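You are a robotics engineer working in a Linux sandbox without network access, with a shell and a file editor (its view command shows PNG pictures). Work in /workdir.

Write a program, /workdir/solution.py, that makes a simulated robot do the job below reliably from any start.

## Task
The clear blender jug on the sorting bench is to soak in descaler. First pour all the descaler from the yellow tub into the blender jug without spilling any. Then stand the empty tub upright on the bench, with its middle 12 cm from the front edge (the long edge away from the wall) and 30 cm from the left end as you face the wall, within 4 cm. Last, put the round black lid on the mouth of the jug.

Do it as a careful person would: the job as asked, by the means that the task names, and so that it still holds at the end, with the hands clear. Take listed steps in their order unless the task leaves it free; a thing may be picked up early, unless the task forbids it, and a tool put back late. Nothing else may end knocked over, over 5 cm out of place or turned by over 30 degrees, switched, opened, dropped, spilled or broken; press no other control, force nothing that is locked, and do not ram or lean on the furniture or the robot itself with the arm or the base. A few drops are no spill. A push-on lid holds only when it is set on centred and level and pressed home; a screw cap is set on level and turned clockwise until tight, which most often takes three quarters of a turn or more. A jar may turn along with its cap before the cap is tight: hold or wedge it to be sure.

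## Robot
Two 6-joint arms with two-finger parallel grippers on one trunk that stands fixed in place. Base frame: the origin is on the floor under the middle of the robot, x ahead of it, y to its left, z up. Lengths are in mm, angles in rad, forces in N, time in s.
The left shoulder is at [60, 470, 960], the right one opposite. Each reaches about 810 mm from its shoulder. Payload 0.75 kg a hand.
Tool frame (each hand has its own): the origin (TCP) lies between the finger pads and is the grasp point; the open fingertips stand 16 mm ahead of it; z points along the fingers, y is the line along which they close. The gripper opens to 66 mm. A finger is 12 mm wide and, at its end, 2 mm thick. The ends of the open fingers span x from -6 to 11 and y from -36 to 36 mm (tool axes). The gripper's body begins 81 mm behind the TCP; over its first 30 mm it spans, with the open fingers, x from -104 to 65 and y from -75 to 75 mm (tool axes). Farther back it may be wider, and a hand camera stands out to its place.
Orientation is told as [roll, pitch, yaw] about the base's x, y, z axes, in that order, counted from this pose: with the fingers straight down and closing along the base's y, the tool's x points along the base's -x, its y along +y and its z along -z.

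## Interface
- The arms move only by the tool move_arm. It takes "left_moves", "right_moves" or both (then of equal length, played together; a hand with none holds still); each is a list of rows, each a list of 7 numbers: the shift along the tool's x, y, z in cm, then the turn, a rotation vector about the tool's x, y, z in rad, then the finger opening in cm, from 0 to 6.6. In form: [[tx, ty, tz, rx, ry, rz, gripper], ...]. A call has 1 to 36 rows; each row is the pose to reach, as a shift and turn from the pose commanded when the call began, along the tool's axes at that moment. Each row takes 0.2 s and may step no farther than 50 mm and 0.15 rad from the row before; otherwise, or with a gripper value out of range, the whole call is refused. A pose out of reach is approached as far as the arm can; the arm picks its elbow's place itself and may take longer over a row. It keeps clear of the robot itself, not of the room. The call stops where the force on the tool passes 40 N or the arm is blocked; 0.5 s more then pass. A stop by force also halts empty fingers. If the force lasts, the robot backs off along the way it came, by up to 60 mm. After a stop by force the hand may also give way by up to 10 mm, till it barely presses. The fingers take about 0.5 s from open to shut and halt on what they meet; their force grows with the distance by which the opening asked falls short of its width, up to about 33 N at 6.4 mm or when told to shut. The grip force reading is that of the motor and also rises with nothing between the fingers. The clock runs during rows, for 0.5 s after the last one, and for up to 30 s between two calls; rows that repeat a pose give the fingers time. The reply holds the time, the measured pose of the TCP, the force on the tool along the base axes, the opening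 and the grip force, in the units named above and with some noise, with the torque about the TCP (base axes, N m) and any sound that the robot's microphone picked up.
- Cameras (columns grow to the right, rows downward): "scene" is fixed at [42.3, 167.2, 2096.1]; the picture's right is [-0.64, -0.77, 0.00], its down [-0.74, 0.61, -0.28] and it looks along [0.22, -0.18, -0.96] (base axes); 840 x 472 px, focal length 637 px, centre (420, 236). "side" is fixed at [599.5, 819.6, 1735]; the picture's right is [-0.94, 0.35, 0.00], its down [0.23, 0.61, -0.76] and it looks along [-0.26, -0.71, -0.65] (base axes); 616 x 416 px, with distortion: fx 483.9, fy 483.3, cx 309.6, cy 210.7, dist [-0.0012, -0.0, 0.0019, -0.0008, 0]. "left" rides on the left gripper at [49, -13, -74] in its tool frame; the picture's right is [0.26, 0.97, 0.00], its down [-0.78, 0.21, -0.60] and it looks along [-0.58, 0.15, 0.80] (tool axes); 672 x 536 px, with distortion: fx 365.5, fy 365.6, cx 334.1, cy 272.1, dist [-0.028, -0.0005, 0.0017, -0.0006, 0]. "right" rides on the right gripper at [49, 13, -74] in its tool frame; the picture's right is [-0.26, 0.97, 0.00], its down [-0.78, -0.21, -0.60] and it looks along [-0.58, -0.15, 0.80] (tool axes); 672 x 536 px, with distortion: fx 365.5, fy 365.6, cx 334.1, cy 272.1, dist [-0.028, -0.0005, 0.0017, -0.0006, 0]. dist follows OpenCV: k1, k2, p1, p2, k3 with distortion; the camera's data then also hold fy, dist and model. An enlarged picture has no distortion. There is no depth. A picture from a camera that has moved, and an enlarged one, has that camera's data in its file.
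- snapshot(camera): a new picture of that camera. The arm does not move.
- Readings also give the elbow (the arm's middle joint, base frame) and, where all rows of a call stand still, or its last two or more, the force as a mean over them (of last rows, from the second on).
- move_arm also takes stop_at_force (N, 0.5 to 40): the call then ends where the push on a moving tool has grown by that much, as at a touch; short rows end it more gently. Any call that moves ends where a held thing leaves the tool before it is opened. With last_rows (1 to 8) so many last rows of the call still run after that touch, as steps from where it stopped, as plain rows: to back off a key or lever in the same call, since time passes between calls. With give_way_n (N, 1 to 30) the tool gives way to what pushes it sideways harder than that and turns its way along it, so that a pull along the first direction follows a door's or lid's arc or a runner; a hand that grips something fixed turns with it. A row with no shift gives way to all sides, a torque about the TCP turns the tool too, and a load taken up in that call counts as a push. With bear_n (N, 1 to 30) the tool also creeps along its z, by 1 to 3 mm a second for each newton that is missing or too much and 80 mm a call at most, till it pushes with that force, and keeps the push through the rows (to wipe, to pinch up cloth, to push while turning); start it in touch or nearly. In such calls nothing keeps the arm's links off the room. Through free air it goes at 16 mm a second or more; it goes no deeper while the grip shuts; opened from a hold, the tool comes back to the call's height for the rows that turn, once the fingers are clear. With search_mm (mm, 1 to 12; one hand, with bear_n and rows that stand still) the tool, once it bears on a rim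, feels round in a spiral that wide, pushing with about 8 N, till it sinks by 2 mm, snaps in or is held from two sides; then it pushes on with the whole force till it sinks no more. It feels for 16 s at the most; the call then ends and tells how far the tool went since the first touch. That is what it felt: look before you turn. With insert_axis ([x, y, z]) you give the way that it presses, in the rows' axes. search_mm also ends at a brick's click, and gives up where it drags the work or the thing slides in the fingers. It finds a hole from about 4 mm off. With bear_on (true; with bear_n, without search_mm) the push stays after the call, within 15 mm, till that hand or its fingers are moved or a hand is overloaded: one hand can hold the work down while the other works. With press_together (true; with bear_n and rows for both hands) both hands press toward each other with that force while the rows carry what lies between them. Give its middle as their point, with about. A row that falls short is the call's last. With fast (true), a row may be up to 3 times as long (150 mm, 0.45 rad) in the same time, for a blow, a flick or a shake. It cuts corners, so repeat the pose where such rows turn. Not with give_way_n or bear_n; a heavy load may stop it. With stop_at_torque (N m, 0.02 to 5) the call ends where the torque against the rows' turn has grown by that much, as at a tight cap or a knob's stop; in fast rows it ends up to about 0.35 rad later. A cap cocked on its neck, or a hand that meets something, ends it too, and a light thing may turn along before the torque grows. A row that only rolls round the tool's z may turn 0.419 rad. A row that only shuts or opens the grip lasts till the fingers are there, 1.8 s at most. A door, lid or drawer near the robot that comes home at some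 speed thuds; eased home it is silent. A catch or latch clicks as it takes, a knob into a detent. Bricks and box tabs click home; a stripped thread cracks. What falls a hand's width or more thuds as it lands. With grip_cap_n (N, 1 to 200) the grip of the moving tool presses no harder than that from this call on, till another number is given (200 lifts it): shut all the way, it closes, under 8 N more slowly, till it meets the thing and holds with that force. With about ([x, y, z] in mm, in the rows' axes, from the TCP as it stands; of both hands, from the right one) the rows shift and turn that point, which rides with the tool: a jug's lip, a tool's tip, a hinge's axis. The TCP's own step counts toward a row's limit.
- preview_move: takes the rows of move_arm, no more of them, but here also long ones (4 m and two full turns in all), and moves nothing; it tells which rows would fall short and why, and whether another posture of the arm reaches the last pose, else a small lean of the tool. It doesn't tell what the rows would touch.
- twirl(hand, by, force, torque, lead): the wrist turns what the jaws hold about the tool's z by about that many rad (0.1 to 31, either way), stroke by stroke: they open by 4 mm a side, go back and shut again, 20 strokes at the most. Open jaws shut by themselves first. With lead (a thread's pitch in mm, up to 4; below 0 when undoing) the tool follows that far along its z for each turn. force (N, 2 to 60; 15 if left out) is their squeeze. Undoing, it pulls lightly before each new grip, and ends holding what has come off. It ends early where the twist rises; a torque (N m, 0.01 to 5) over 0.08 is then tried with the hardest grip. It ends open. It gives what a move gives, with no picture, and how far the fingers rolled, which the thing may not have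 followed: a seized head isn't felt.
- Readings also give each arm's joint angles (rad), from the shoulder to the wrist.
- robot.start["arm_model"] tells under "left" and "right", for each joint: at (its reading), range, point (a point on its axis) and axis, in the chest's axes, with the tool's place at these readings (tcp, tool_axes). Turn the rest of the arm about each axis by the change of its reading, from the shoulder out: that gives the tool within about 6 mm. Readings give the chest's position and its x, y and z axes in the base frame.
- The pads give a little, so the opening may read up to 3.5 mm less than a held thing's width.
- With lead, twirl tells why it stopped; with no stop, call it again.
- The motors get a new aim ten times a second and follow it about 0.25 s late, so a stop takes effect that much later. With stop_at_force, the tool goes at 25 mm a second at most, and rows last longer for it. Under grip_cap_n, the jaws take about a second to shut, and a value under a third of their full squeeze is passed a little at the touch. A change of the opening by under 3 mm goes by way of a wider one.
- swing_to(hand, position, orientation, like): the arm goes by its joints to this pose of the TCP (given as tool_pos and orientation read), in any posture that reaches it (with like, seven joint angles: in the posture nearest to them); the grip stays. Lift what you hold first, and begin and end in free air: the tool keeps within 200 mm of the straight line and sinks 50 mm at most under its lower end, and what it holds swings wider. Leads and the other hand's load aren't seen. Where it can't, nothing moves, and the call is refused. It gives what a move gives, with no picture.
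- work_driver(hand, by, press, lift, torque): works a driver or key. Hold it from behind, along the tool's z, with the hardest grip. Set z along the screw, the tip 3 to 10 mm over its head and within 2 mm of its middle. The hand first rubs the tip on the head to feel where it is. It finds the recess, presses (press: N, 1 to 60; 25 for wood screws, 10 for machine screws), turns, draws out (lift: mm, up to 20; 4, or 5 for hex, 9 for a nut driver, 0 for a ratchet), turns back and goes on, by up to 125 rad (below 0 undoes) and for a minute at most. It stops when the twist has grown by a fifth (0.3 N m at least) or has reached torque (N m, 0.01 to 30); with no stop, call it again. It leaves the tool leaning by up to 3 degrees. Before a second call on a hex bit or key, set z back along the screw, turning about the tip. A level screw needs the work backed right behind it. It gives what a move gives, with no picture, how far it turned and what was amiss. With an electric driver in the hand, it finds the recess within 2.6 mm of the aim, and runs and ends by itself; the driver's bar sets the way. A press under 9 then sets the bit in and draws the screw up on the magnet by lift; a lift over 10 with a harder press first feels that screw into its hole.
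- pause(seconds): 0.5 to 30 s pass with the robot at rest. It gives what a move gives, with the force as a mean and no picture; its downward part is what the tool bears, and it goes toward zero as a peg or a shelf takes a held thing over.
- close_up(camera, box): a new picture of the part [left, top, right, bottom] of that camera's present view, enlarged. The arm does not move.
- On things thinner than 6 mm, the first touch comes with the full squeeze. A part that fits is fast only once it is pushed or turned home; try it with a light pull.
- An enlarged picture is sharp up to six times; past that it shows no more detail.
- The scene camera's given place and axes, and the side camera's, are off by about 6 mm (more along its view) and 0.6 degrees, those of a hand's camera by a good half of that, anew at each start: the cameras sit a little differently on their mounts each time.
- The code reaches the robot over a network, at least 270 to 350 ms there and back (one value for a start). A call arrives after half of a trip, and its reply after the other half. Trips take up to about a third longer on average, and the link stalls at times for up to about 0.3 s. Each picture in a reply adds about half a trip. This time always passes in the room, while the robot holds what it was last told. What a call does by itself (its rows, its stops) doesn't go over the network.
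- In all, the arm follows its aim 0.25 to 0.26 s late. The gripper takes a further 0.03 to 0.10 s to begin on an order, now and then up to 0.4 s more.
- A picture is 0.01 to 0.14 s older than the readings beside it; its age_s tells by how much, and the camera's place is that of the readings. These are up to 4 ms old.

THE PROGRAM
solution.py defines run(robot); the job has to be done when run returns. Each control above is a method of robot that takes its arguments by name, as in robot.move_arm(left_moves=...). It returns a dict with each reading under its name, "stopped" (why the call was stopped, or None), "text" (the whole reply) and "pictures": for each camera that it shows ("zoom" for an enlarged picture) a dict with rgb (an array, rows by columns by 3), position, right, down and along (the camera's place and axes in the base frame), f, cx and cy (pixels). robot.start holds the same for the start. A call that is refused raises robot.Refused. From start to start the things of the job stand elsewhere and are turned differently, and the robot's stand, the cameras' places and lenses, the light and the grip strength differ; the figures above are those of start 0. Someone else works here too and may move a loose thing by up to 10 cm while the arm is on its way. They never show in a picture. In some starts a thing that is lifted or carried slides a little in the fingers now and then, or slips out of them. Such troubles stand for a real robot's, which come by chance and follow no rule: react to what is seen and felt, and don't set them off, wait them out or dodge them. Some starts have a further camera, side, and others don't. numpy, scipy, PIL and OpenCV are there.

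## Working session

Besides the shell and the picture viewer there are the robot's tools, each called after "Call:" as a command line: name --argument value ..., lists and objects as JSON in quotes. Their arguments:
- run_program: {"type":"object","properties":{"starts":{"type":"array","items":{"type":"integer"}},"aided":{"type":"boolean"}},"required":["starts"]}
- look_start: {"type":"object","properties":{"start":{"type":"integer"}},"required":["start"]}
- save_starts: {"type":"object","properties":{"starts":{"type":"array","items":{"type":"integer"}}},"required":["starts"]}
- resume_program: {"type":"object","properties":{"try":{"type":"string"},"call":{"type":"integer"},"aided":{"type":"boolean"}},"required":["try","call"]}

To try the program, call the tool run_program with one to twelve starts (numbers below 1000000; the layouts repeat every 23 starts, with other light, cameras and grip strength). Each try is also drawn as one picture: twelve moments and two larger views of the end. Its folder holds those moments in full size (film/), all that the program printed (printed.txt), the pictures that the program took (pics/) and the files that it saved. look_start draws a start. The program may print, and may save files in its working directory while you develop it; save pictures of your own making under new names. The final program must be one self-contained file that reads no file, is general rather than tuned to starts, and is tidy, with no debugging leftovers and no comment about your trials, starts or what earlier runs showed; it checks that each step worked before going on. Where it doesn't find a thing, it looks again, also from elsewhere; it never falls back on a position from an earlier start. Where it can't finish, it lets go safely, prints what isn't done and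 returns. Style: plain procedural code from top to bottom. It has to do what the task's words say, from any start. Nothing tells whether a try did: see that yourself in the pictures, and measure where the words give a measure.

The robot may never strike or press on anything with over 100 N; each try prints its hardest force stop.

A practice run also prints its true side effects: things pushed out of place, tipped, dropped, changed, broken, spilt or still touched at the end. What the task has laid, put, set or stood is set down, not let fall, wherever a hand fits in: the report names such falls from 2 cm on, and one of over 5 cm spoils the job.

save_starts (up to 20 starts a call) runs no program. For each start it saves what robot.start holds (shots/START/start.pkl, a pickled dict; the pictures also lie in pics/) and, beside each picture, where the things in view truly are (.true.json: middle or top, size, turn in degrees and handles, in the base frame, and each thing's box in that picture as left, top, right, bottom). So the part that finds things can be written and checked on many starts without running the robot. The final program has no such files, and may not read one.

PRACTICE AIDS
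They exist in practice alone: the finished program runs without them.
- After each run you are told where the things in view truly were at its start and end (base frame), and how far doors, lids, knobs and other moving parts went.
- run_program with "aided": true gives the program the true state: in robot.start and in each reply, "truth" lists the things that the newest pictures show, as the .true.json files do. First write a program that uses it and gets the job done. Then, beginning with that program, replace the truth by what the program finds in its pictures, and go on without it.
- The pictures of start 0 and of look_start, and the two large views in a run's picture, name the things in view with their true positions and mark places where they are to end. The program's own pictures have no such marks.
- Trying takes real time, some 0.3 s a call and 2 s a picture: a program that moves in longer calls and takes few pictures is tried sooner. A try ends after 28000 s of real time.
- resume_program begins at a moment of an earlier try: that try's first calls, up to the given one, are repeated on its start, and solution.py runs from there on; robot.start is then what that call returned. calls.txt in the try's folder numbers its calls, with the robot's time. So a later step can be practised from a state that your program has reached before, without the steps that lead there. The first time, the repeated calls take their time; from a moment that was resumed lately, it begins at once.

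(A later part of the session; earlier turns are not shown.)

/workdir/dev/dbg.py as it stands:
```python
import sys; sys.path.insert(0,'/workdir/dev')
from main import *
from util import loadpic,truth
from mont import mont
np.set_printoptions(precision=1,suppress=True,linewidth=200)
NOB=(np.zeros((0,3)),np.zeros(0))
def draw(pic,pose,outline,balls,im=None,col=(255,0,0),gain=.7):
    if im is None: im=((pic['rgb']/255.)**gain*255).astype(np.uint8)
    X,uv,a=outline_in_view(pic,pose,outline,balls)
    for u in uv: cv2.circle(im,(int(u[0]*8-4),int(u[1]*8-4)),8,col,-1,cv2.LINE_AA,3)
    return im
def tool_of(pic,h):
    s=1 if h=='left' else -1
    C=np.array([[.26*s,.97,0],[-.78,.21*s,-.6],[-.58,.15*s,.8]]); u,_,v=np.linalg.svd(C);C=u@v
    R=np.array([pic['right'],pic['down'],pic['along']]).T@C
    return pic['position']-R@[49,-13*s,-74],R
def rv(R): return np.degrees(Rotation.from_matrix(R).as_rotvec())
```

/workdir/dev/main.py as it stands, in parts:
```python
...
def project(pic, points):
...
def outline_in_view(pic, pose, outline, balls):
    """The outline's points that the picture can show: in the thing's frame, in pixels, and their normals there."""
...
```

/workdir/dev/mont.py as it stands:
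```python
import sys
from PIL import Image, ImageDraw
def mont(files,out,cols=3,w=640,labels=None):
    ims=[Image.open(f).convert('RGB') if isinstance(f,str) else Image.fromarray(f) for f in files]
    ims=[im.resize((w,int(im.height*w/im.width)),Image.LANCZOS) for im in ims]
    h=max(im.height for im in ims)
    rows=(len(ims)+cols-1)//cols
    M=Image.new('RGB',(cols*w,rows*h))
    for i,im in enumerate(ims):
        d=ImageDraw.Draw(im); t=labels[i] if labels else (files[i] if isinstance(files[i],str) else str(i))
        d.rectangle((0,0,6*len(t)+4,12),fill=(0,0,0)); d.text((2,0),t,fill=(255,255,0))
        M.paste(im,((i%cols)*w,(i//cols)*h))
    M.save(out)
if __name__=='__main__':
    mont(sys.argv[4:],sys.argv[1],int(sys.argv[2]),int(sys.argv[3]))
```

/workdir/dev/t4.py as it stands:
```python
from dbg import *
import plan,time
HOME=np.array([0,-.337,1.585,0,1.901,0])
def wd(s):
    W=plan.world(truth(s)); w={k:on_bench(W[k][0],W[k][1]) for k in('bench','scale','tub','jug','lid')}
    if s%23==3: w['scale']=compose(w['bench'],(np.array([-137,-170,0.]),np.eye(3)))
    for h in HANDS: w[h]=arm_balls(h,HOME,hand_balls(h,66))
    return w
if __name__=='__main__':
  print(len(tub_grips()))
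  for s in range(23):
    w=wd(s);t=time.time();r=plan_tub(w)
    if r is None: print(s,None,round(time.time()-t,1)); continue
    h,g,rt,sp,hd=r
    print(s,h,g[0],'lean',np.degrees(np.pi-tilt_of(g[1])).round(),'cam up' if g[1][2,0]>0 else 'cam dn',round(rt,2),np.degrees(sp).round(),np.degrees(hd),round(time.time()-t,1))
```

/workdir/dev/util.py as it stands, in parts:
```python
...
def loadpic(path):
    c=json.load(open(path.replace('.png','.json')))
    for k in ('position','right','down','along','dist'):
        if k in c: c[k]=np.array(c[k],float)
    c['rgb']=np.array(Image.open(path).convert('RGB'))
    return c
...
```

Call:
run_program --starts '[1,2,3,4,5,6,7,8,9,10,11,12]' --aided true

```text
start 1: the program ran to its end; ended at 1 s after 1 calls; force stops 0; side effects: none; picture: runs/011_start1/film.png
truly, at the start (base frame, mm): flat cell tub middle [336.0, -175.0, 900.0], turned 11.0 degrees; blender jug middle [340.0, 50.0, 963.0], turned -158.0 degrees; sorting bench top [480.0, -220.0, 860.0], turned -90.0 degrees; blender lid middle [631.0, -14.0, 879.0], turned -91.0 degrees; scrap scale tare button middle [294.0, -450.0, 924.0], slid to -0.0 (shut 0.0, open 2.0); scrap scale middle [398.0, -390.0, 990.0], turned -90.0 degrees; breaker board till switch middle [646.0, -355.0, 1235.0], turned to 44.0 degrees (shut 0.0, open 44.0); breaker board test switch middle [646.0, -305.0, 1235.0], turned to 44.0 degrees (shut 0.0, open 44.0); breaker board motors switch middle [646.0, -255.0, 1235.0], turned to 44.0 degrees (shut 0.0, open 44.0); workshop light wall switch middle [714.0, -550.0, 1245.0], turned to 44.0 degrees (shut 0.0, open 44.0); breaker board video switch middle [646.0, -205.0, 1235.0], turned to 44.0 degrees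 (shut 0.0, open 44.0)
truly, at the end (base frame, mm): flat cell tub middle [336.0, -175.0, 900.0], turned 11.0 degrees; blender jug middle [340.0, 50.0, 963.0], turned -158.0 degrees; sorting bench top [480.0, -220.0, 860.0], turned -90.0 degrees; blender lid middle [631.0, -14.0, 879.0], turned -91.0 degrees; scrap scale tare button middle [294.0, -450.0, 924.0], slid to -0.0 (shut 0.0, open 2.0); scrap scale middle [398.0, -390.0, 990.0], turned -90.0 degrees; breaker board till switch middle [646.0, -355.0, 1235.0], turned to 44.0 degrees (shut 0.0, open 44.0); breaker board test switch middle [646.0, -305.0, 1235.0], turned to 44.0 degrees (shut 0.0, open 44.0); breaker board motors switch middle [646.0, -255.0, 1235.0], turned to 44.0 degrees (shut 0.0, open 44.0); workshop light wall switch middle [714.0, -550.0, 1245.0], turned to 44.0 degrees (shut 0.0, open 44.0); breaker board video switch middle [646.0, -205.0, 1235.0], turned to 44.0 degrees (shut 0.0, open 44.0)
truly, parts that move: scrap scale tare button slides from 0 (shut) to 2 (open) mm: -0 at the start, -0 to -0 on the way, -0 at the end; breaker board till switch turns from 0 (shut) to 44 (open) degrees: 44 at the start, 44 to 44 on the way, 44 at the end; breaker board test switch turns from 0 (shut) to 44 (open) degrees: 44 at the start, 44 to 44 on the way, 44 at the end; breaker board motors switch turns from 0 (shut) to 44 (open) degrees: 44 at the start, 44 to 44 on the way, 44 at the end; workshop light wall switch turns from 0 (shut) to 44 (open) degrees: 44 at the start, 44 to 44 on the way, 44 at the end; breaker board video switch turns from 0 (shut) to 44 (open) degrees: 44 at the start, 44 to 44 on the way, 44 at the end
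[333.3437402  257.87119443] 121.2115153864503 68.10932769333874 (472, 840, 3)

start 2: the program ran to its end; ended at 1 s after 1 calls; force stops 0; side effects: none; picture: runs/011_start2/film.png
truly, at the start (base frame, mm): flat cell tub middle [476.0, -200.0, 900.0], turned 0.0 degrees; blender jug middle [449.0, -4.0, 963.0], turned -56.0 degrees; sorting bench top [530.0, -270.0, 860.0], turned -90.0 degrees; blender lid middle [653.0, -109.0, 879.0], turned 173.0 degrees; scrap scale tare button middle [327.0, -500.0, 924.0], slid to -0.0 (shut 0.0, open 2.0); scrap scale middle [431.0, -440.0, 990.0], turned -90.0 degrees
truly, at the end (base frame, mm): flat cell tub middle [476.0, -200.0, 900.0], turned 0.0 degrees; blender jug middle [449.0, -4.0, 963.0], turned -56.0 degrees; sorting bench top [530.0, -270.0, 860.0], turned -90.0 degrees; blender lid middle [653.0, -109.0, 879.0], turned 173.0 degrees; scrap scale tare button middle [327.0, -500.0, 924.0], slid to -0.0 (shut 0.0, open 2.0); scrap scale middle [431.0, -440.0, 990.0], turned -90.0 degrees
truly, parts that move: scrap scale tare button slides from 0 (shut) to 2 (open) mm: -0 at the start, -0 to -0 on the way, -0 at the end
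[428.89605874 199.87700735] 79.83953194750126 44.86221318954833 (472, 840, 3)

start 3: the program ran to its end; ended at 1 s after 1 calls; force stops 0; side effects: none; picture: runs/011_start3/film.png
truly, at the start (base frame, mm): flat cell tub middle [543.0, -93.0, 900.0], turned 0.0 degrees; blender jug middle [415.0, 78.0, 963.0], turned -1.0 degrees; sorting bench top [707.0, -28.0, 860.0], turned -45.0 degrees; blender lid middle [715.0, 197.0, 879.0], turned -158.0 degrees; ball bearing middle [482.0, 219.0, 864.0], turned 39.0 degrees
truly, at the end (base frame, mm): flat cell tub middle [543.0, -93.0, 900.0], turned 0.0 degrees; blender jug middle [415.0, 78.0, 963.0], turned -1.0 degrees; sorting bench top [707.0, -28.0, 860.0], turned -45.0 degrees; blender lid middle [715.0, 197.0, 879.0], turned -158.0 degrees; ball bearing middle [482.0, 219.0, 864.0], turned 39.0 degrees
[456.15939524 230.49725916] 105.51716514572993 59.29059755807682 (472, 840, 3)

start 4: the program ran to its end; ended at 1 s after 1 calls; force stops 0; side effects: none; picture: runs/011_start4/film.png
truly, at the start (base frame, mm): flat cell tub middle [291.0, -97.0, 900.0], turned 33.0 degrees; blender jug middle [359.0, 114.0, 963.0], turned -53.0 degrees; sorting bench top [480.0, -170.0, 860.0], turned -90.0 degrees; blender lid middle [614.0, -91.0, 879.0], turned -60.0 degrees; scrap scale tare button middle [264.0, -400.0, 924.0], slid to -0.0 (shut 0.0, open 2.0); scrap scale middle [368.0, -340.0, 990.0], turned -90.0 degrees
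truly, at the end (base frame, mm): flat cell tub middle [291.0, -97.0, 900.0], turned 33.0 degrees; blender jug middle [359.0, 114.0, 963.0], turned -53.0 degrees; sorting bench top [480.0, -170.0, 860.0], turned -90.0 degrees; blender lid middle [614.0, -91.0, 879.0], turned -60.0 degrees; scrap scale tare button middle [264.0, -400.0, 924.0], slid to -0.0 (shut 0.0, open 2.0); scrap scale middle [368.0, -340.0, 990.0], turned -90.0 degrees
truly, parts that move: scrap scale tare button slides from 0 (shut) to 2 (open) mm: -0 at the start, -0 to -0 on the way, -0 at the end
[374.81466732 284.76690471] 125.42293503826824 70.47574445007453 (472, 840, 3)

start 5: the program ran to its end; ended at 1 s after 1 calls; force stops 0; side effects: none; picture: runs/011_start5/film.png
truly, at the start (base frame, mm): flat cell tub middle [315.0, -145.0, 900.0], turned -86.0 degrees; blender jug middle [353.0, 59.0, 963.0], turned -64.0 degrees; sorting bench top [480.0, -220.0, 860.0], turned -90.0 degrees; blender lid middle [589.0, -127.0, 879.0], turned 148.0 degrees; scrap scale tare button middle [293.0, -450.0, 924.0], slid to -0.0 (shut 0.0, open 2.0); scrap scale middle [397.0, -390.0, 990.0], turned -90.0 degrees; breaker board till switch middle [646.0, -355.0, 1235.0], turned to 44.0 degrees (shut 0.0, open 44.0); breaker board test switch middle [646.0, -305.0, 1235.0], turned to 44.0 degrees (shut 0.0, open 44.0); breaker board motors switch middle [646.0, -255.0, 1235.0], turned to 44.0 degrees (shut 0.0, open 44.0); workshop light wall switch middle [714.0, -550.0, 1245.0], turned to 44.0 degrees (shut 0.0, open 44.0); breaker board video switch middle [646.0, -205.0, 1235.0], turned to 44.0 degrees (shut 0.0, open 44.0)
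truly, at the end (base frame, mm): flat cell tub middle [315.0, -145.0, 900.0], turned -86.0 degrees; blender jug middle [353.0, 59.0, 963.0], turned -64.0 degrees; sorting bench top [480.0, -220.0, 860.0], turned -90.0 degrees; blender lid middle [589.0, -127.0, 879.0], turned 148.0 degrees; scrap scale tare button middle [293.0, -450.0, 924.0], slid to -0.0 (shut 0.0, open 2.0); scrap scale middle [397.0, -390.0, 990.0], turned -90.0 degrees; breaker board till switch middle [646.0, -355.0, 1235.0], turned to 44.0 degrees (shut 0.0, open 44.0); breaker board test switch middle [646.0, -305.0, 1235.0], turned to 44.0 degrees (shut 0.0, open 44.0); breaker board motors switch middle [646.0, -255.0, 1235.0], turned to 44.0 degrees (shut 0.0, open 44.0); workshop light wall switch middle [714.0, -550.0, 1245.0], turned to 44.0 degrees (shut 0.0, open 44.0); breaker board video switch middle [646.0, -205.0, 1235.0], turned to 44.0 degrees (shut 0.0, open 44.0)
truly, parts that move: scrap scale tare button slides from 0 (shut) to 2 (open) mm: -0 at the start, -0 to -0 on the way, -0 at the end; breaker board till switch turns from 0 (shut) to 44 (open) degrees: 44 at the start, 44 to 44 on the way, 44 at the end; breaker board test switch turns from 0 (shut) to 44 (open) degrees: 44 at the start, 44 to 44 on the way, 44 at the end; breaker board motors switch turns from 0 (shut) to 44 (open) degrees: 44 at the start, 44 to 44 on the way, 44 at the end; workshop light wall switch turns from 0 (shut) to 44 (open) degrees: 44 at the start, 44 to 44 on the way, 44 at the end; breaker board video switch turns from 0 (shut) to 44 (open) degrees: 44 at the start, 44 to 44 on the way, 44 at the end
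[301.58725706 265.59800287] 121.13001920072008 68.06353459849986 (472, 840, 3)

start 6: the program ran to its end; ended at 1 s after 1 calls; force stops 0; side effects: none; picture: runs/011_start6/film.png
truly, at the start (base frame, mm): flat cell tub middle [389.0, -109.0, 900.0], turned 105.0 degrees; blender jug middle [351.0, 59.0, 963.0], turned 178.0 degrees; sorting bench top [530.0, -170.0, 860.0], turned -90.0 degrees; blender lid middle [681.0, -94.0, 879.0], turned -27.0 degrees; scrap scale tare button middle [292.0, -400.0, 924.0], slid to -0.0 (shut 0.0, open 2.0); scrap scale middle [396.0, -340.0, 990.0], turned -90.0 degrees; breaker board till switch middle [696.0, -305.0, 1235.0], turned to 44.0 degrees (shut 0.0, open 44.0)
truly, at the end (base frame, mm): flat cell tub middle [389.0, -109.0, 900.0], turned 105.0 degrees; blender jug middle [351.0, 59.0, 963.0], turned 178.0 degrees; sorting bench top [530.0, -170.0, 860.0], turned -90.0 degrees; blender lid middle [681.0, -94.0, 879.0], turned -27.0 degrees; scrap scale tare button middle [292.0, -400.0, 924.0], slid to -0.0 (shut 0.0, open 2.0); scrap scale middle [396.0, -340.0, 990.0], turned -90.0 degrees; breaker board till switch middle [696.0, -305.0, 1235.0], turned to 44.0 degrees (shut 0.0, open 44.0)
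truly, parts that move: scrap scale tare button slides from 0 (shut) to 2 (open) mm: -0 at the start, -0 to -0 on the way, -0 at the end; breaker board till switch turns from 0 (shut) to 44 (open) degrees: 44 at the start, 44 to 44 on the way, 44 at the end
[322.10072365 237.40857391] 123.18902964444355 69.22050237163971 (472, 840, 3)

start 7: the program ran to its end; ended at 1 s after 1 calls; force stops 0; side effects: none; picture: runs/011_start7/film.png
truly, at the start (base frame, mm): flat cell tub middle [453.0, -203.0, 900.0], turned 87.0 degrees; blender jug middle [397.0, -4.0, 963.0], turned -48.0 degrees; sorting bench top [530.0, -270.0, 860.0], turned -90.0 degrees; blender lid middle [631.0, -189.0, 879.0], turned 52.0 degrees; scrap scale tare button middle [332.0, -500.0, 924.0], slid to -0.0 (shut 0.0, open 2.0); scrap scale middle [436.0, -440.0, 990.0], turned -90.0 degrees; breaker board test switch middle [696.0, -355.0, 1235.0], turned to 44.0 degrees (shut 0.0, open 44.0); breaker board motors switch middle [696.0, -305.0, 1235.0], turned to 44.0 degrees (shut 0.0, open 44.0)
truly, at the end (base frame, mm): flat cell tub middle [453.0, -203.0, 900.0], turned 87.0 degrees; blender jug middle [397.0, -4.0, 963.0], turned -48.0 degrees; sorting bench top [530.0, -270.0, 860.0], turned -90.0 degrees; blender lid middle [631.0, -189.0, 879.0], turned 52.0 degrees; scrap scale tare button middle [332.0, -500.0, 924.0], slid to -0.0 (shut 0.0, open 2.0); scrap scale middle [436.0, -440.0, 990.0], turned -90.0 degrees; breaker board test switch middle [696.0, -355.0, 1235.0], turned to 44.0 degrees (shut 0.0, open 44.0); breaker board motors switch middle [696.0, -305.0, 1235.0], turned to 44.0 degrees (shut 0.0, open 44.0)
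truly, parts that move: scrap scale tare button slides from 0 (shut) to 2 (open) mm: -0 at the start, -0 to -0 on the way, -0 at the end; breaker board test switch turns from 0 (shut) to 44 (open) degrees: 44 at the start, 44 to 44 on the way, 44 at the end; breaker board motors switch turns from 0 (shut) to 44 (open) degrees: 44 at the start, 44 to 44 on the way, 44 at the end
[426.80862826 308.87730117] 120.9371151090644 67.95514087080761 (472, 840, 3)

start 8: the program ran to its end; ended at 1 s after 1 calls; force stops 0; side effects: none; picture: runs/011_start8/film.png
truly, at the start (base frame, mm): flat cell tub middle [324.0, -166.0, 900.0], turned 118.0 degrees; blender jug middle [371.0, 39.0, 963.0], turned -20.0 degrees; sorting bench top [480.0, -220.0, 860.0], turned -90.0 degrees; blender lid middle [618.0, -50.0, 879.0], turned -94.0 degrees; scrap scale tare button middle [287.0, -450.0, 924.0], slid to -0.0 (shut 0.0, open 2.0); scrap scale middle [391.0, -390.0, 990.0], turned -90.0 degrees; breaker board till switch middle [646.0, -355.0, 1235.0], turned to 44.0 degrees (shut 0.0, open 44.0); breaker board test switch middle [646.0, -305.0, 1235.0], turned to 44.0 degrees (shut 0.0, open 44.0); breaker board motors switch middle [646.0, -255.0, 1235.0], turned to 44.0 degrees (shut 0.0, open 44.0); workshop light wall switch middle [714.0, -550.0, 1245.0], turned to 44.0 degrees (shut 0.0, open 44.0); breaker board video switch middle [646.0, -205.0, 1235.0], turned to 44.0 degrees (shut 0.0, open 44.0)
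truly, at the end (base frame, mm): flat cell tub middle [324.0, -166.0, 900.0], turned 118.0 degrees; blender jug middle [371.0, 39.0, 963.0], turned -20.0 degrees; sorting bench top [480.0, -220.0, 860.0], turned -90.0 degrees; blender lid middle [618.0, -50.0, 879.0], turned -94.0 degrees; scrap scale tare button middle [287.0, -450.0, 924.0], slid to -0.0 (shut 0.0, open 2.0); scrap scale middle [391.0, -390.0, 990.0], turned -90.0 degrees; breaker board till switch middle [646.0, -355.0, 1235.0], turned to 44.0 degrees (shut 0.0, open 44.0); breaker board test switch middle [646.0, -305.0, 1235.0], turned to 44.0 degrees (shut 0.0, open 44.0); breaker board motors switch middle [646.0, -255.0, 1235.0], turned to 44.0 degrees (shut 0.0, open 44.0); workshop light wall switch middle [714.0, -550.0, 1245.0], turned to 44.0 degrees (shut 0.0, open 44.0); breaker board video switch middle [646.0, -205.0, 1235.0], turned to 44.0 degrees (shut 0.0, open 44.0)
truly, parts that move: scrap scale tare button slides from 0 (shut) to 2 (open) mm: -0 at the start, -0 to -0 on the way, -0 at the end; breaker board till switch turns from 0 (shut) to 44 (open) degrees: 44 at the start, 44 to 44 on the way, 44 at the end; breaker board test switch turns from 0 (shut) to 44 (open) degrees: 44 at the start, 44 to 44 on the way, 44 at the end; breaker board motors switch turns from 0 (shut) to 44 (open) degrees: 44 at the start, 44 to 44 on the way, 44 at the end; workshop light wall switch turns from 0 (shut) to 44 (open) degrees: 44 at the start, 44 to 44 on the way, 44 at the end; breaker board video switch turns from 0 (shut) to 44 (open) degrees: 44 at the start, 44 to 44 on the way, 44 at the end
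[418.68338571 255.21405935] 114.1365654499863 64.13387963380183 (472, 840, 3)

start 9: the program ran to its end; ended at 1 s after 1 calls; force stops 0; side effects: none; picture: runs/011_start9/film.png
truly, at the start (base frame, mm): flat cell tub middle [403.0, -172.0, 900.0], turned 27.0 degrees; blender jug middle [383.0, 55.0, 963.0], turned 21.0 degrees; sorting bench top [480.0, -220.0, 860.0], turned -90.0 degrees; blender lid middle [627.0, -177.0, 879.0], turned -177.0 degrees; scrap scale tare button middle [272.0, -450.0, 924.0], slid to -0.0 (shut 0.0, open 2.0); scrap scale middle [376.0, -390.0, 990.0], turned -90.0 degrees; breaker board till switch middle [646.0, -355.0, 1235.0], turned to 44.0 degrees (shut 0.0, open 44.0); breaker board test switch middle [646.0, -305.0, 1235.0], turned to 44.0 degrees (shut 0.0, open 44.0); breaker board motors switch middle [646.0, -255.0, 1235.0], turned to 44.0 degrees (shut 0.0, open 44.0); workshop light wall switch middle [714.0, -550.0, 1245.0], turned to 44.0 degrees (shut 0.0, open 44.0); breaker board video switch middle [646.0, -205.0, 1235.0], turned to 44.0 degrees (shut 0.0, open 44.0)
truly, at the end (base frame, mm): flat cell tub middle [403.0, -172.0, 900.0], turned 27.0 degrees; blender jug middle [383.0, 55.0, 963.0], turned 21.0 degrees; sorting bench top [480.0, -220.0, 860.0], turned -90.0 degrees; blender lid middle [627.0, -177.0, 879.0], turned -177.0 degrees; scrap scale tare button middle [272.0, -450.0, 924.0], slid to -0.0 (shut 0.0, open 2.0); scrap scale middle [376.0, -390.0, 990.0], turned -90.0 degrees; breaker board till switch middle [646.0, -355.0, 1235.0], turned to 44.0 degrees (shut 0.0, open 44.0); breaker board test switch middle [646.0, -305.0, 1235.0], turned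 to 44.0 degrees (shut 0.0, open 44.0); breaker board motors switch middle [646.0, -255.0, 1235.0], turned to 44.0 degrees (shut 0.0, open 44.0); workshop light wall switch middle [714.0, -550.0, 1245.0], turned to 44.0 degrees (shut 0.0, open 44.0); breaker board video switch middle [646.0, -205.0, 1235.0], turned to 44.0 degrees (shut 0.0, open 44.0)
truly, parts that move: scrap scale tare button slides from 0 (shut) to 2 (open) mm: -0 at the start, -0 to -0 on the way, -0 at the end; breaker board till switch turns from 0 (shut) to 44 (open) degrees: 44 at the start, 44 to 44 on the way, 44 at the end; breaker board test switch turns from 0 (shut) to 44 (open) degrees: 44 at the start, 44 to 44 on the way, 44 at the end; breaker board motors switch turns from 0 (shut) to 44 (open) degrees: 44 at the start, 44 to 44 on the way, 44 at the end; workshop light wall switch turns from 0 (shut) to 44 (open) degrees: 44 at the start, 44 to 44 on the way, 44 at the end; breaker board video switch turns from 0 (shut) to 44 (open) degrees: 44 at the start, 44 to 44 on the way, 44 at the end
[421.93123778 226.72292212] 118.82660343644716 66.7692343119084 (472, 840, 3)

start 10: the program ran to its end; ended at 1 s after 1 calls; force stops 0; side effects: none; picture: runs/011_start10/film.png
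truly, at the start (base frame, mm): flat cell tub middle [441.0, -111.0, 900.0], turned 178.0 degrees; blender jug middle [356.0, 86.0, 963.0], turned 14.0 degrees; sorting bench top [480.0, -220.0, 860.0], turned -90.0 degrees; blender lid middle [656.0, -115.0, 879.0], turned -178.0 degrees; scrap scale tare button middle [307.0, -450.0, 924.0], slid to -0.0 (shut 0.0, open 2.0); scrap scale middle [411.0, -390.0, 990.0], turned -90.0 degrees; breaker board motors switch middle [646.0, -255.0, 1235.0], turned to 44.0 degrees (shut 0.0, open 44.0); breaker board video switch middle [646.0, -205.0, 1235.0], turned to 44.0 degrees (shut 0.0, open 44.0)
truly, at the end (base frame, mm): flat cell tub middle [441.0, -111.0, 900.0], turned 178.0 degrees; blender jug middle [356.0, 86.0, 963.0], turned 14.0 degrees; sorting bench top [480.0, -220.0, 860.0], turned -90.0 degrees; blender lid middle [656.0, -115.0, 879.0], turned -178.0 degrees; scrap scale tare button middle [307.0, -450.0, 924.0], slid to -0.0 (shut 0.0, open 2.0); scrap scale middle [411.0, -390.0, 990.0], turned -90.0 degrees; breaker board motors switch middle [646.0, -255.0, 1235.0], turned to 44.0 degrees (shut 0.0, open 44.0); breaker board video switch middle [646.0, -205.0, 1235.0], turned to 44.0 degrees (shut 0.0, open 44.0)
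truly, parts that move: scrap scale tare button slides from 0 (shut) to 2 (open) mm: -0 at the start, -0 to -0 on the way, -0 at the end; breaker board motors switch turns from 0 (shut) to 44 (open) degrees: 44 at the start, 44 to 44 on the way, 44 at the end; breaker board video switch turns from 0 (shut) to 44 (open) degrees: 44 at the start, 44 to 44 on the way, 44 at the end
[409.03245852 299.63844551] 123.36277379771934 69.3181300387185 (472, 840, 3)

start 11: the program ran to its end; ended at 1 s after 1 calls; force stops 0; side effects: none; picture: runs/011_start11/film.png
truly, at the start (base frame, mm): flat cell tub middle [297.0, -122.0, 900.0], turned 14.0 degrees; blender jug middle [286.0, 87.0, 963.0], turned 96.0 degrees; sorting bench top [480.0, -170.0, 860.0], turned -90.0 degrees; blender lid middle [612.0, -122.0, 879.0], turned -75.0 degrees; scrap scale tare button middle [266.0, -400.0, 924.0], slid to -0.0 (shut 0.0, open 2.0); scrap scale middle [370.0, -340.0, 990.0], turned -90.0 degrees; breaker board till switch middle [646.0, -305.0, 1235.0], turned to 44.0 degrees (shut 0.0, open 44.0); breaker board test switch middle [646.0, -255.0, 1235.0], turned to 44.0 degrees (shut 0.0, open 44.0); workshop light wall switch middle [714.0, -500.0, 1245.0], turned to 44.0 degrees (shut 0.0, open 44.0); breaker board motors switch middle [646.0, -205.0, 1235.0], turned to 44.0 degrees (shut 0.0, open 44.0)
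truly, at the end (base frame, mm): flat cell tub middle [297.0, -122.0, 900.0], turned 14.0 degrees; blender jug middle [286.0, 87.0, 963.0], turned 96.0 degrees; sorting bench top [480.0, -170.0, 860.0], turned -90.0 degrees; blender lid middle [612.0, -122.0, 879.0], turned -75.0 degrees; scrap scale tare button middle [266.0, -400.0, 924.0], slid to -0.0 (shut 0.0, open 2.0); scrap scale middle [370.0, -340.0, 990.0], turned -90.0 degrees; breaker board till switch middle [646.0, -305.0, 1235.0], turned to 44.0 degrees (shut 0.0, open 44.0); breaker board test switch middle [646.0, -255.0, 1235.0], turned to 44.0 degrees (shut 0.0, open 44.0); workshop light wall switch middle [714.0, -500.0, 1245.0], turned to 44.0 degrees (shut 0.0, open 44.0); breaker board motors switch middle [646.0, -205.0, 1235.0], turned to 44.0 degrees (shut 0.0, open 44.0)
truly, parts that move: scrap scale tare button slides from 0 (shut) to 2 (open) mm: -0 at the start, -0 to -0 on the way, -0 at the end; breaker board till switch turns from 0 (shut) to 44 (open) degrees: 44 at the start, 44 to 44 on the way, 44 at the end; breaker board test switch turns from 0 (shut) to 44 (open) degrees: 44 at the start, 44 to 44 on the way, 44 at the end; workshop light wall switch turns from 0 (shut) to 44 (open) degrees: 44 at the start, 44 to 44 on the way, 44 at the end; breaker board motors switch turns from 0 (shut) to 44 (open) degrees: 44 at the start, 44 to 44 on the way, 44 at the end
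[361.82746203 271.25043752] 87.31823066401844 49.06452961121036 (472, 840, 3)

start 12: the program ran to its end; ended at 1 s after 1 calls; force stops 0; side effects: none; picture: runs/011_start12/film.png
truly, at the start (base frame, mm): flat cell tub middle [330.0, -149.0, 900.0], turned 31.0 degrees; blender jug middle [308.0, 68.0, 963.0], turned 172.0 degrees; sorting bench top [480.0, -220.0, 860.0], turned -90.0 degrees; blender lid middle [638.0, -97.0, 879.0], turned 166.0 degrees; scrap scale tare button middle [283.0, -450.0, 924.0], slid to -0.0 (shut 0.0, open 2.0); scrap scale middle [387.0, -390.0, 990.0], turned -90.0 degrees; breaker board till switch middle [646.0, -355.0, 1235.0], turned to 44.0 degrees (shut 0.0, open 44.0); breaker board test switch middle [646.0, -305.0, 1235.0], turned to 44.0 degrees (shut 0.0, open 44.0); breaker board motors switch middle [646.0, -255.0, 1235.0], turned to 44.0 degrees (shut 0.0, open 44.0); breaker board video switch middle [646.0, -205.0, 1235.0], turned to 44.0 degrees (shut 0.0, open 44.0)
truly, at the end (base frame, mm): flat cell tub middle [330.0, -149.0, 900.0], turned 31.0 degrees; blender jug middle [308.0, 68.0, 963.0], turned 172.0 degrees; sorting bench top [480.0, -220.0, 860.0], turned -90.0 degrees; blender lid middle [638.0, -97.0, 879.0], turned 166.0 degrees; scrap scale tare button middle [283.0, -450.0, 924.0], slid to -0.0 (shut 0.0, open 2.0); scrap scale middle [387.0, -390.0, 990.0], turned -90.0 degrees; breaker board till switch middle [646.0, -355.0, 1235.0], turned to 44.0 degrees (shut 0.0, open 44.0); breaker board test switch middle [646.0, -305.0, 1235.0], turned to 44.0 degrees (shut 0.0, open 44.0); breaker board motors switch middle [646.0, -255.0, 1235.0], turned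 to 44.0 degrees (shut 0.0, open 44.0); breaker board video switch middle [646.0, -205.0, 1235.0], turned to 44.0 degrees (shut 0.0, open 44.0)
truly, parts that move: scrap scale tare button slides from 0 (shut) to 2 (open) mm: -0 at the start, -0 to -0 on the way, -0 at the end; breaker board till switch turns from 0 (shut) to 44 (open) degrees: 44 at the start, 44 to 44 on the way, 44 at the end; breaker board test switch turns from 0 (shut) to 44 (open) degrees: 44 at the start, 44 to 44 on the way, 44 at the end; breaker board motors switch turns from 0 (shut) to 44 (open) degrees: 44 at the start, 44 to 44 on the way, 44 at the end; breaker board video switch turns from 0 (shut) to 44 (open) degrees: 44 at the start, 44 to 44 on the way, 44 at the end
[436.92179122 248.74132298] 118.72704508826773 66.71329200197901 (472, 840, 3)
```

```bash
cd /workdir/dev && cat > t6.py <<'E'
from t4 import *
from PIL import Image
fs=[]
for s in range(1,13):
    w=wd(s); pic=loadpic(f'/workdir/runs/011_start{s}/pics/001_zoom.png')
    cone,qc=fit(pic,w['jug'],cone_outline,steel_step,NOB,(12,12,1e-3),1e-4)
    rim,qr=fit(pic,cone,rim_outline,glass_step,NOB,(4,4,1e-3),1e-4)
    print(s,cone[0]-w['jug'][0],round(qc,2),rim[0]-cone[0],round(qr,2))
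    im=draw(pic,cone,cone_outline,NOB); 
    X,uv,a=outline_in_view(pic,rim,rim_outline,NOB)
    for u in uv[::6]: cv2.circle(im,(int(u[0]*8-4),int(u[1]*8-4)),10,(0,255,0),-1,cv2.LINE_AA,3)
    Image.fromarray(im[:,170:670]).save(f'../out/r{s}.png'); fs.append(f'../out/r{s}.png')
mont('../out/m1.png',4,500,fs) if 0 else None
E
python3 t6.py; cd ..; python3 dev/mont.py out/m1.png 4 500 out/r{1..12}.png
```

```text
1 [-14.3  -2.2   0. ] 1.0 [ 2.7  0.1 -0. ] 0.95
2 [ 1.3 -3.3  0. ] 1.0 [-0.5  0.5 -0. ] 0.98
3 [-12.4  -0.9   0. ] 1.0 [0.6 0.3 0. ] 0.37
4 [ 2.8 -7.9  0. ] 0.97 [ 2.1  0.3 -0. ] 0.88
5 [ 5.1 -7.2  0. ] 1.0 [0.9 2.1 0. ] 0.91
6 [-13.3   5.4   0. ] 1.0 [ 2.3 -0.1  0. ] 0.92
7 [ 4.9 10.5 -0. ] 1.0 [-1.1 -0.8 -0. ] 0.86
8 [ 8.4 -4.8  0. ] 0.99 [-1.5 -0.5 -0. ] 0.98
9 [12.9  4.3  0. ] 0.96 [-0.4  1.3 -0. ] 0.94
10 [14.8 -0.5  0. ] 1.0 [-1.2 -0.3  0. ] 0.77
11 [-20.8  -8.4   0. ] 1.0 [2.1 0.8 0. ] 0.89
12 [-14.1  -0.2   0. ] 0.99 [-0.4 -0.5 -0. ] 0.88
```

View /workdir/out/m1.png

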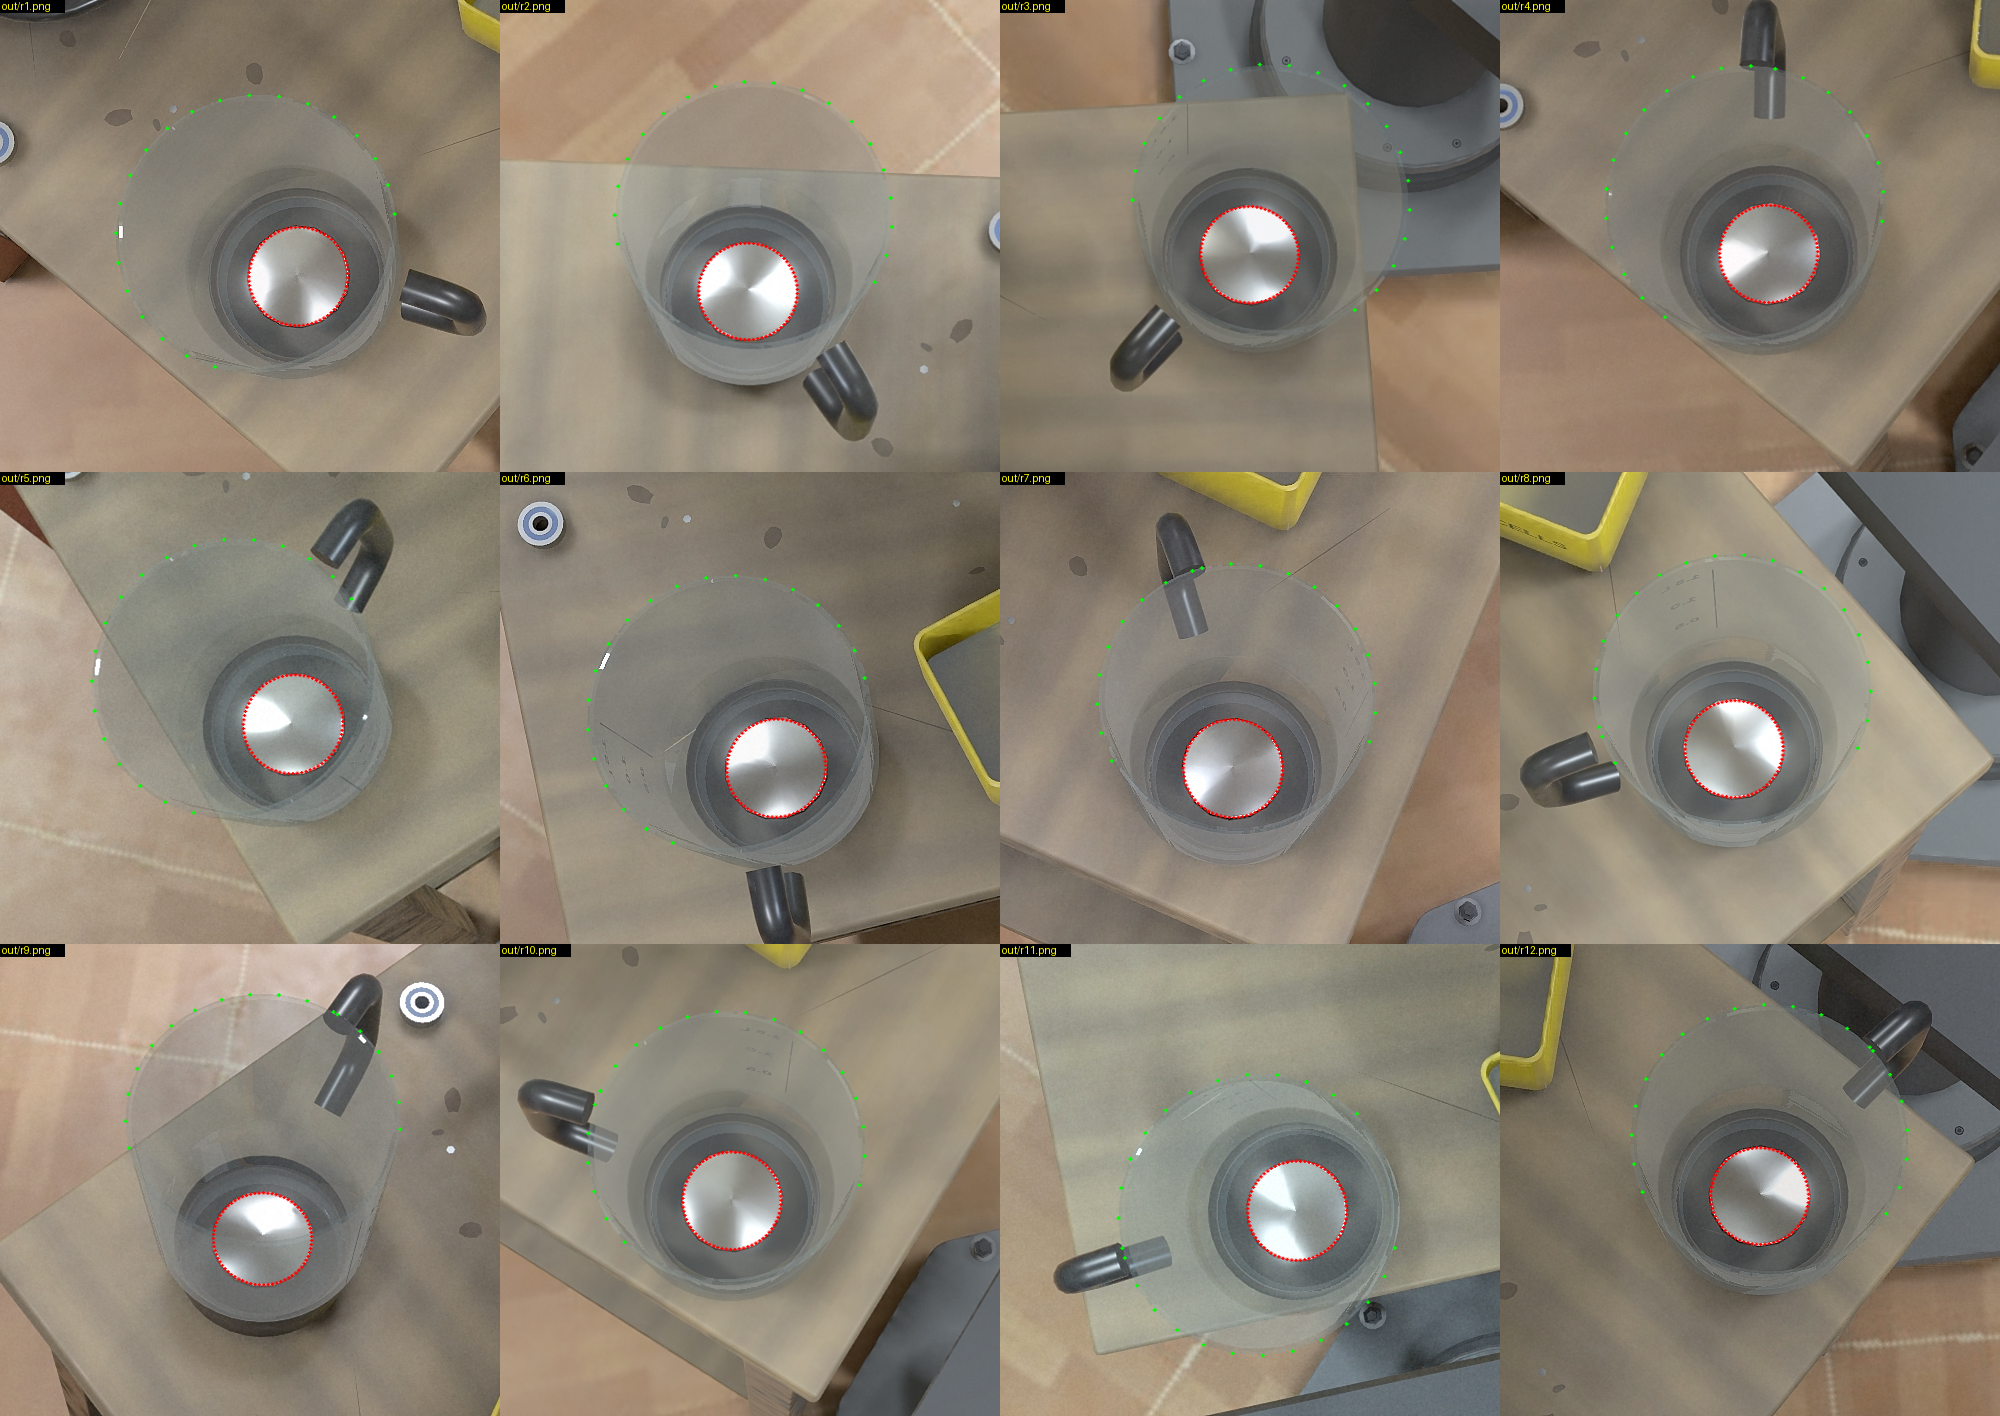

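```bash
cd /workdir && ls runs runs/006_start0/pics | head -120; python3 - <<'E'
import sys; sys.path.insert(0,'/workdir/dev')
from t4 import *
import glob
from PIL import Image
f=sorted(glob.glob('/workdir/runs/006_start0/pics/*scene.png'))
print(f)
ims=[]
for g in (f[2],f[4],f[-3],f[-1]):
    pic=loadpic(g); u=project(pic,np.array([324,182,1000.])).astype(int)
    ims.append(cv2.resize(pic['rgb'][max(0,u[1]-130):max(0,u[1]-130)+260,u[0]-130:u[0]+130],(600,600),interpolation=cv2.INTER_CUBIC))
Image.fromarray(np.concatenate(ims,1)).save('out/m1.png')
E
```

```text
runs:
003_start0
004_start0
005_start0
006_start0
007_start0
008_start0
009_start0
010_start0
011_start1
011_start10
011_start11
011_start12
011_start2
011_start3
011_start4
011_start5
011_start6
011_start7
011_start8
011_start9

runs/006_start0/pics:
000_left.json
000_left.png
000_right.json
000_right.png
000_scene.json
000_scene.png
000_side.json
000_side.png
004_left.json
004_left.png
006_left.json
006_left.png
008_left.json
008_left.png
011_left.json
011_left.png
013_left.json
013_left.png
016_left.json
016_left.png
018_left.json
018_left.png
019_scene.json
019_scene.png
024_left.json
024_left.png
025_scene.json
025_scene.png
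027_zoom.json
027_zoom.png
028_left.json
028_left.png
030_scene.json
030_scene.png
032_zoom.json
032_zoom.png
033_left.json
033_left.png
034_scene.json
034_scene.png
036_zoom.json
036_zoom.png
037_left.json
037_left.png
038_scene.json
038_scene.png
040_zoom.json
040_zoom.png
041_left.json
041_left.png
042_scene.json
042_scene.png
044_zoom.json
044_zoom.png
045_left.json
045_left.png
046_scene.json
046_scene.png
048_zoom.json
048_zoom.png
049_left.json
049_left.png
050_scene.json
050_scene.png
052_zoom.json
052_zoom.png
053_left.json
053_left.png
054_scene.json
054_scene.png
057_left.json
057_left.png
058_scene.json
058_scene.png
['/workdir/runs/006_start0/pics/000_scene.png', '/workdir/runs/006_start0/pics/019_scene.png', '/workdir/runs/006_start0/pics/025_scene.png', '/workdir/runs/006_start0/pics/030_scene.png', '/workdir/runs/006_start0/pics/034_scene.png', '/workdir/runs/006_start0/pics/038_scene.png', '/workdir/runs/006_start0/pics/042_scene.png', '/workdir/runs/006_start0/pics/046_scene.png', '/workdir/runs/006_start0/pics/050_scene.png', '/workdir/runs/006_start0/pics/054_scene.png', '/workdir/runs/006_start0/pics/058_scene.png']
```

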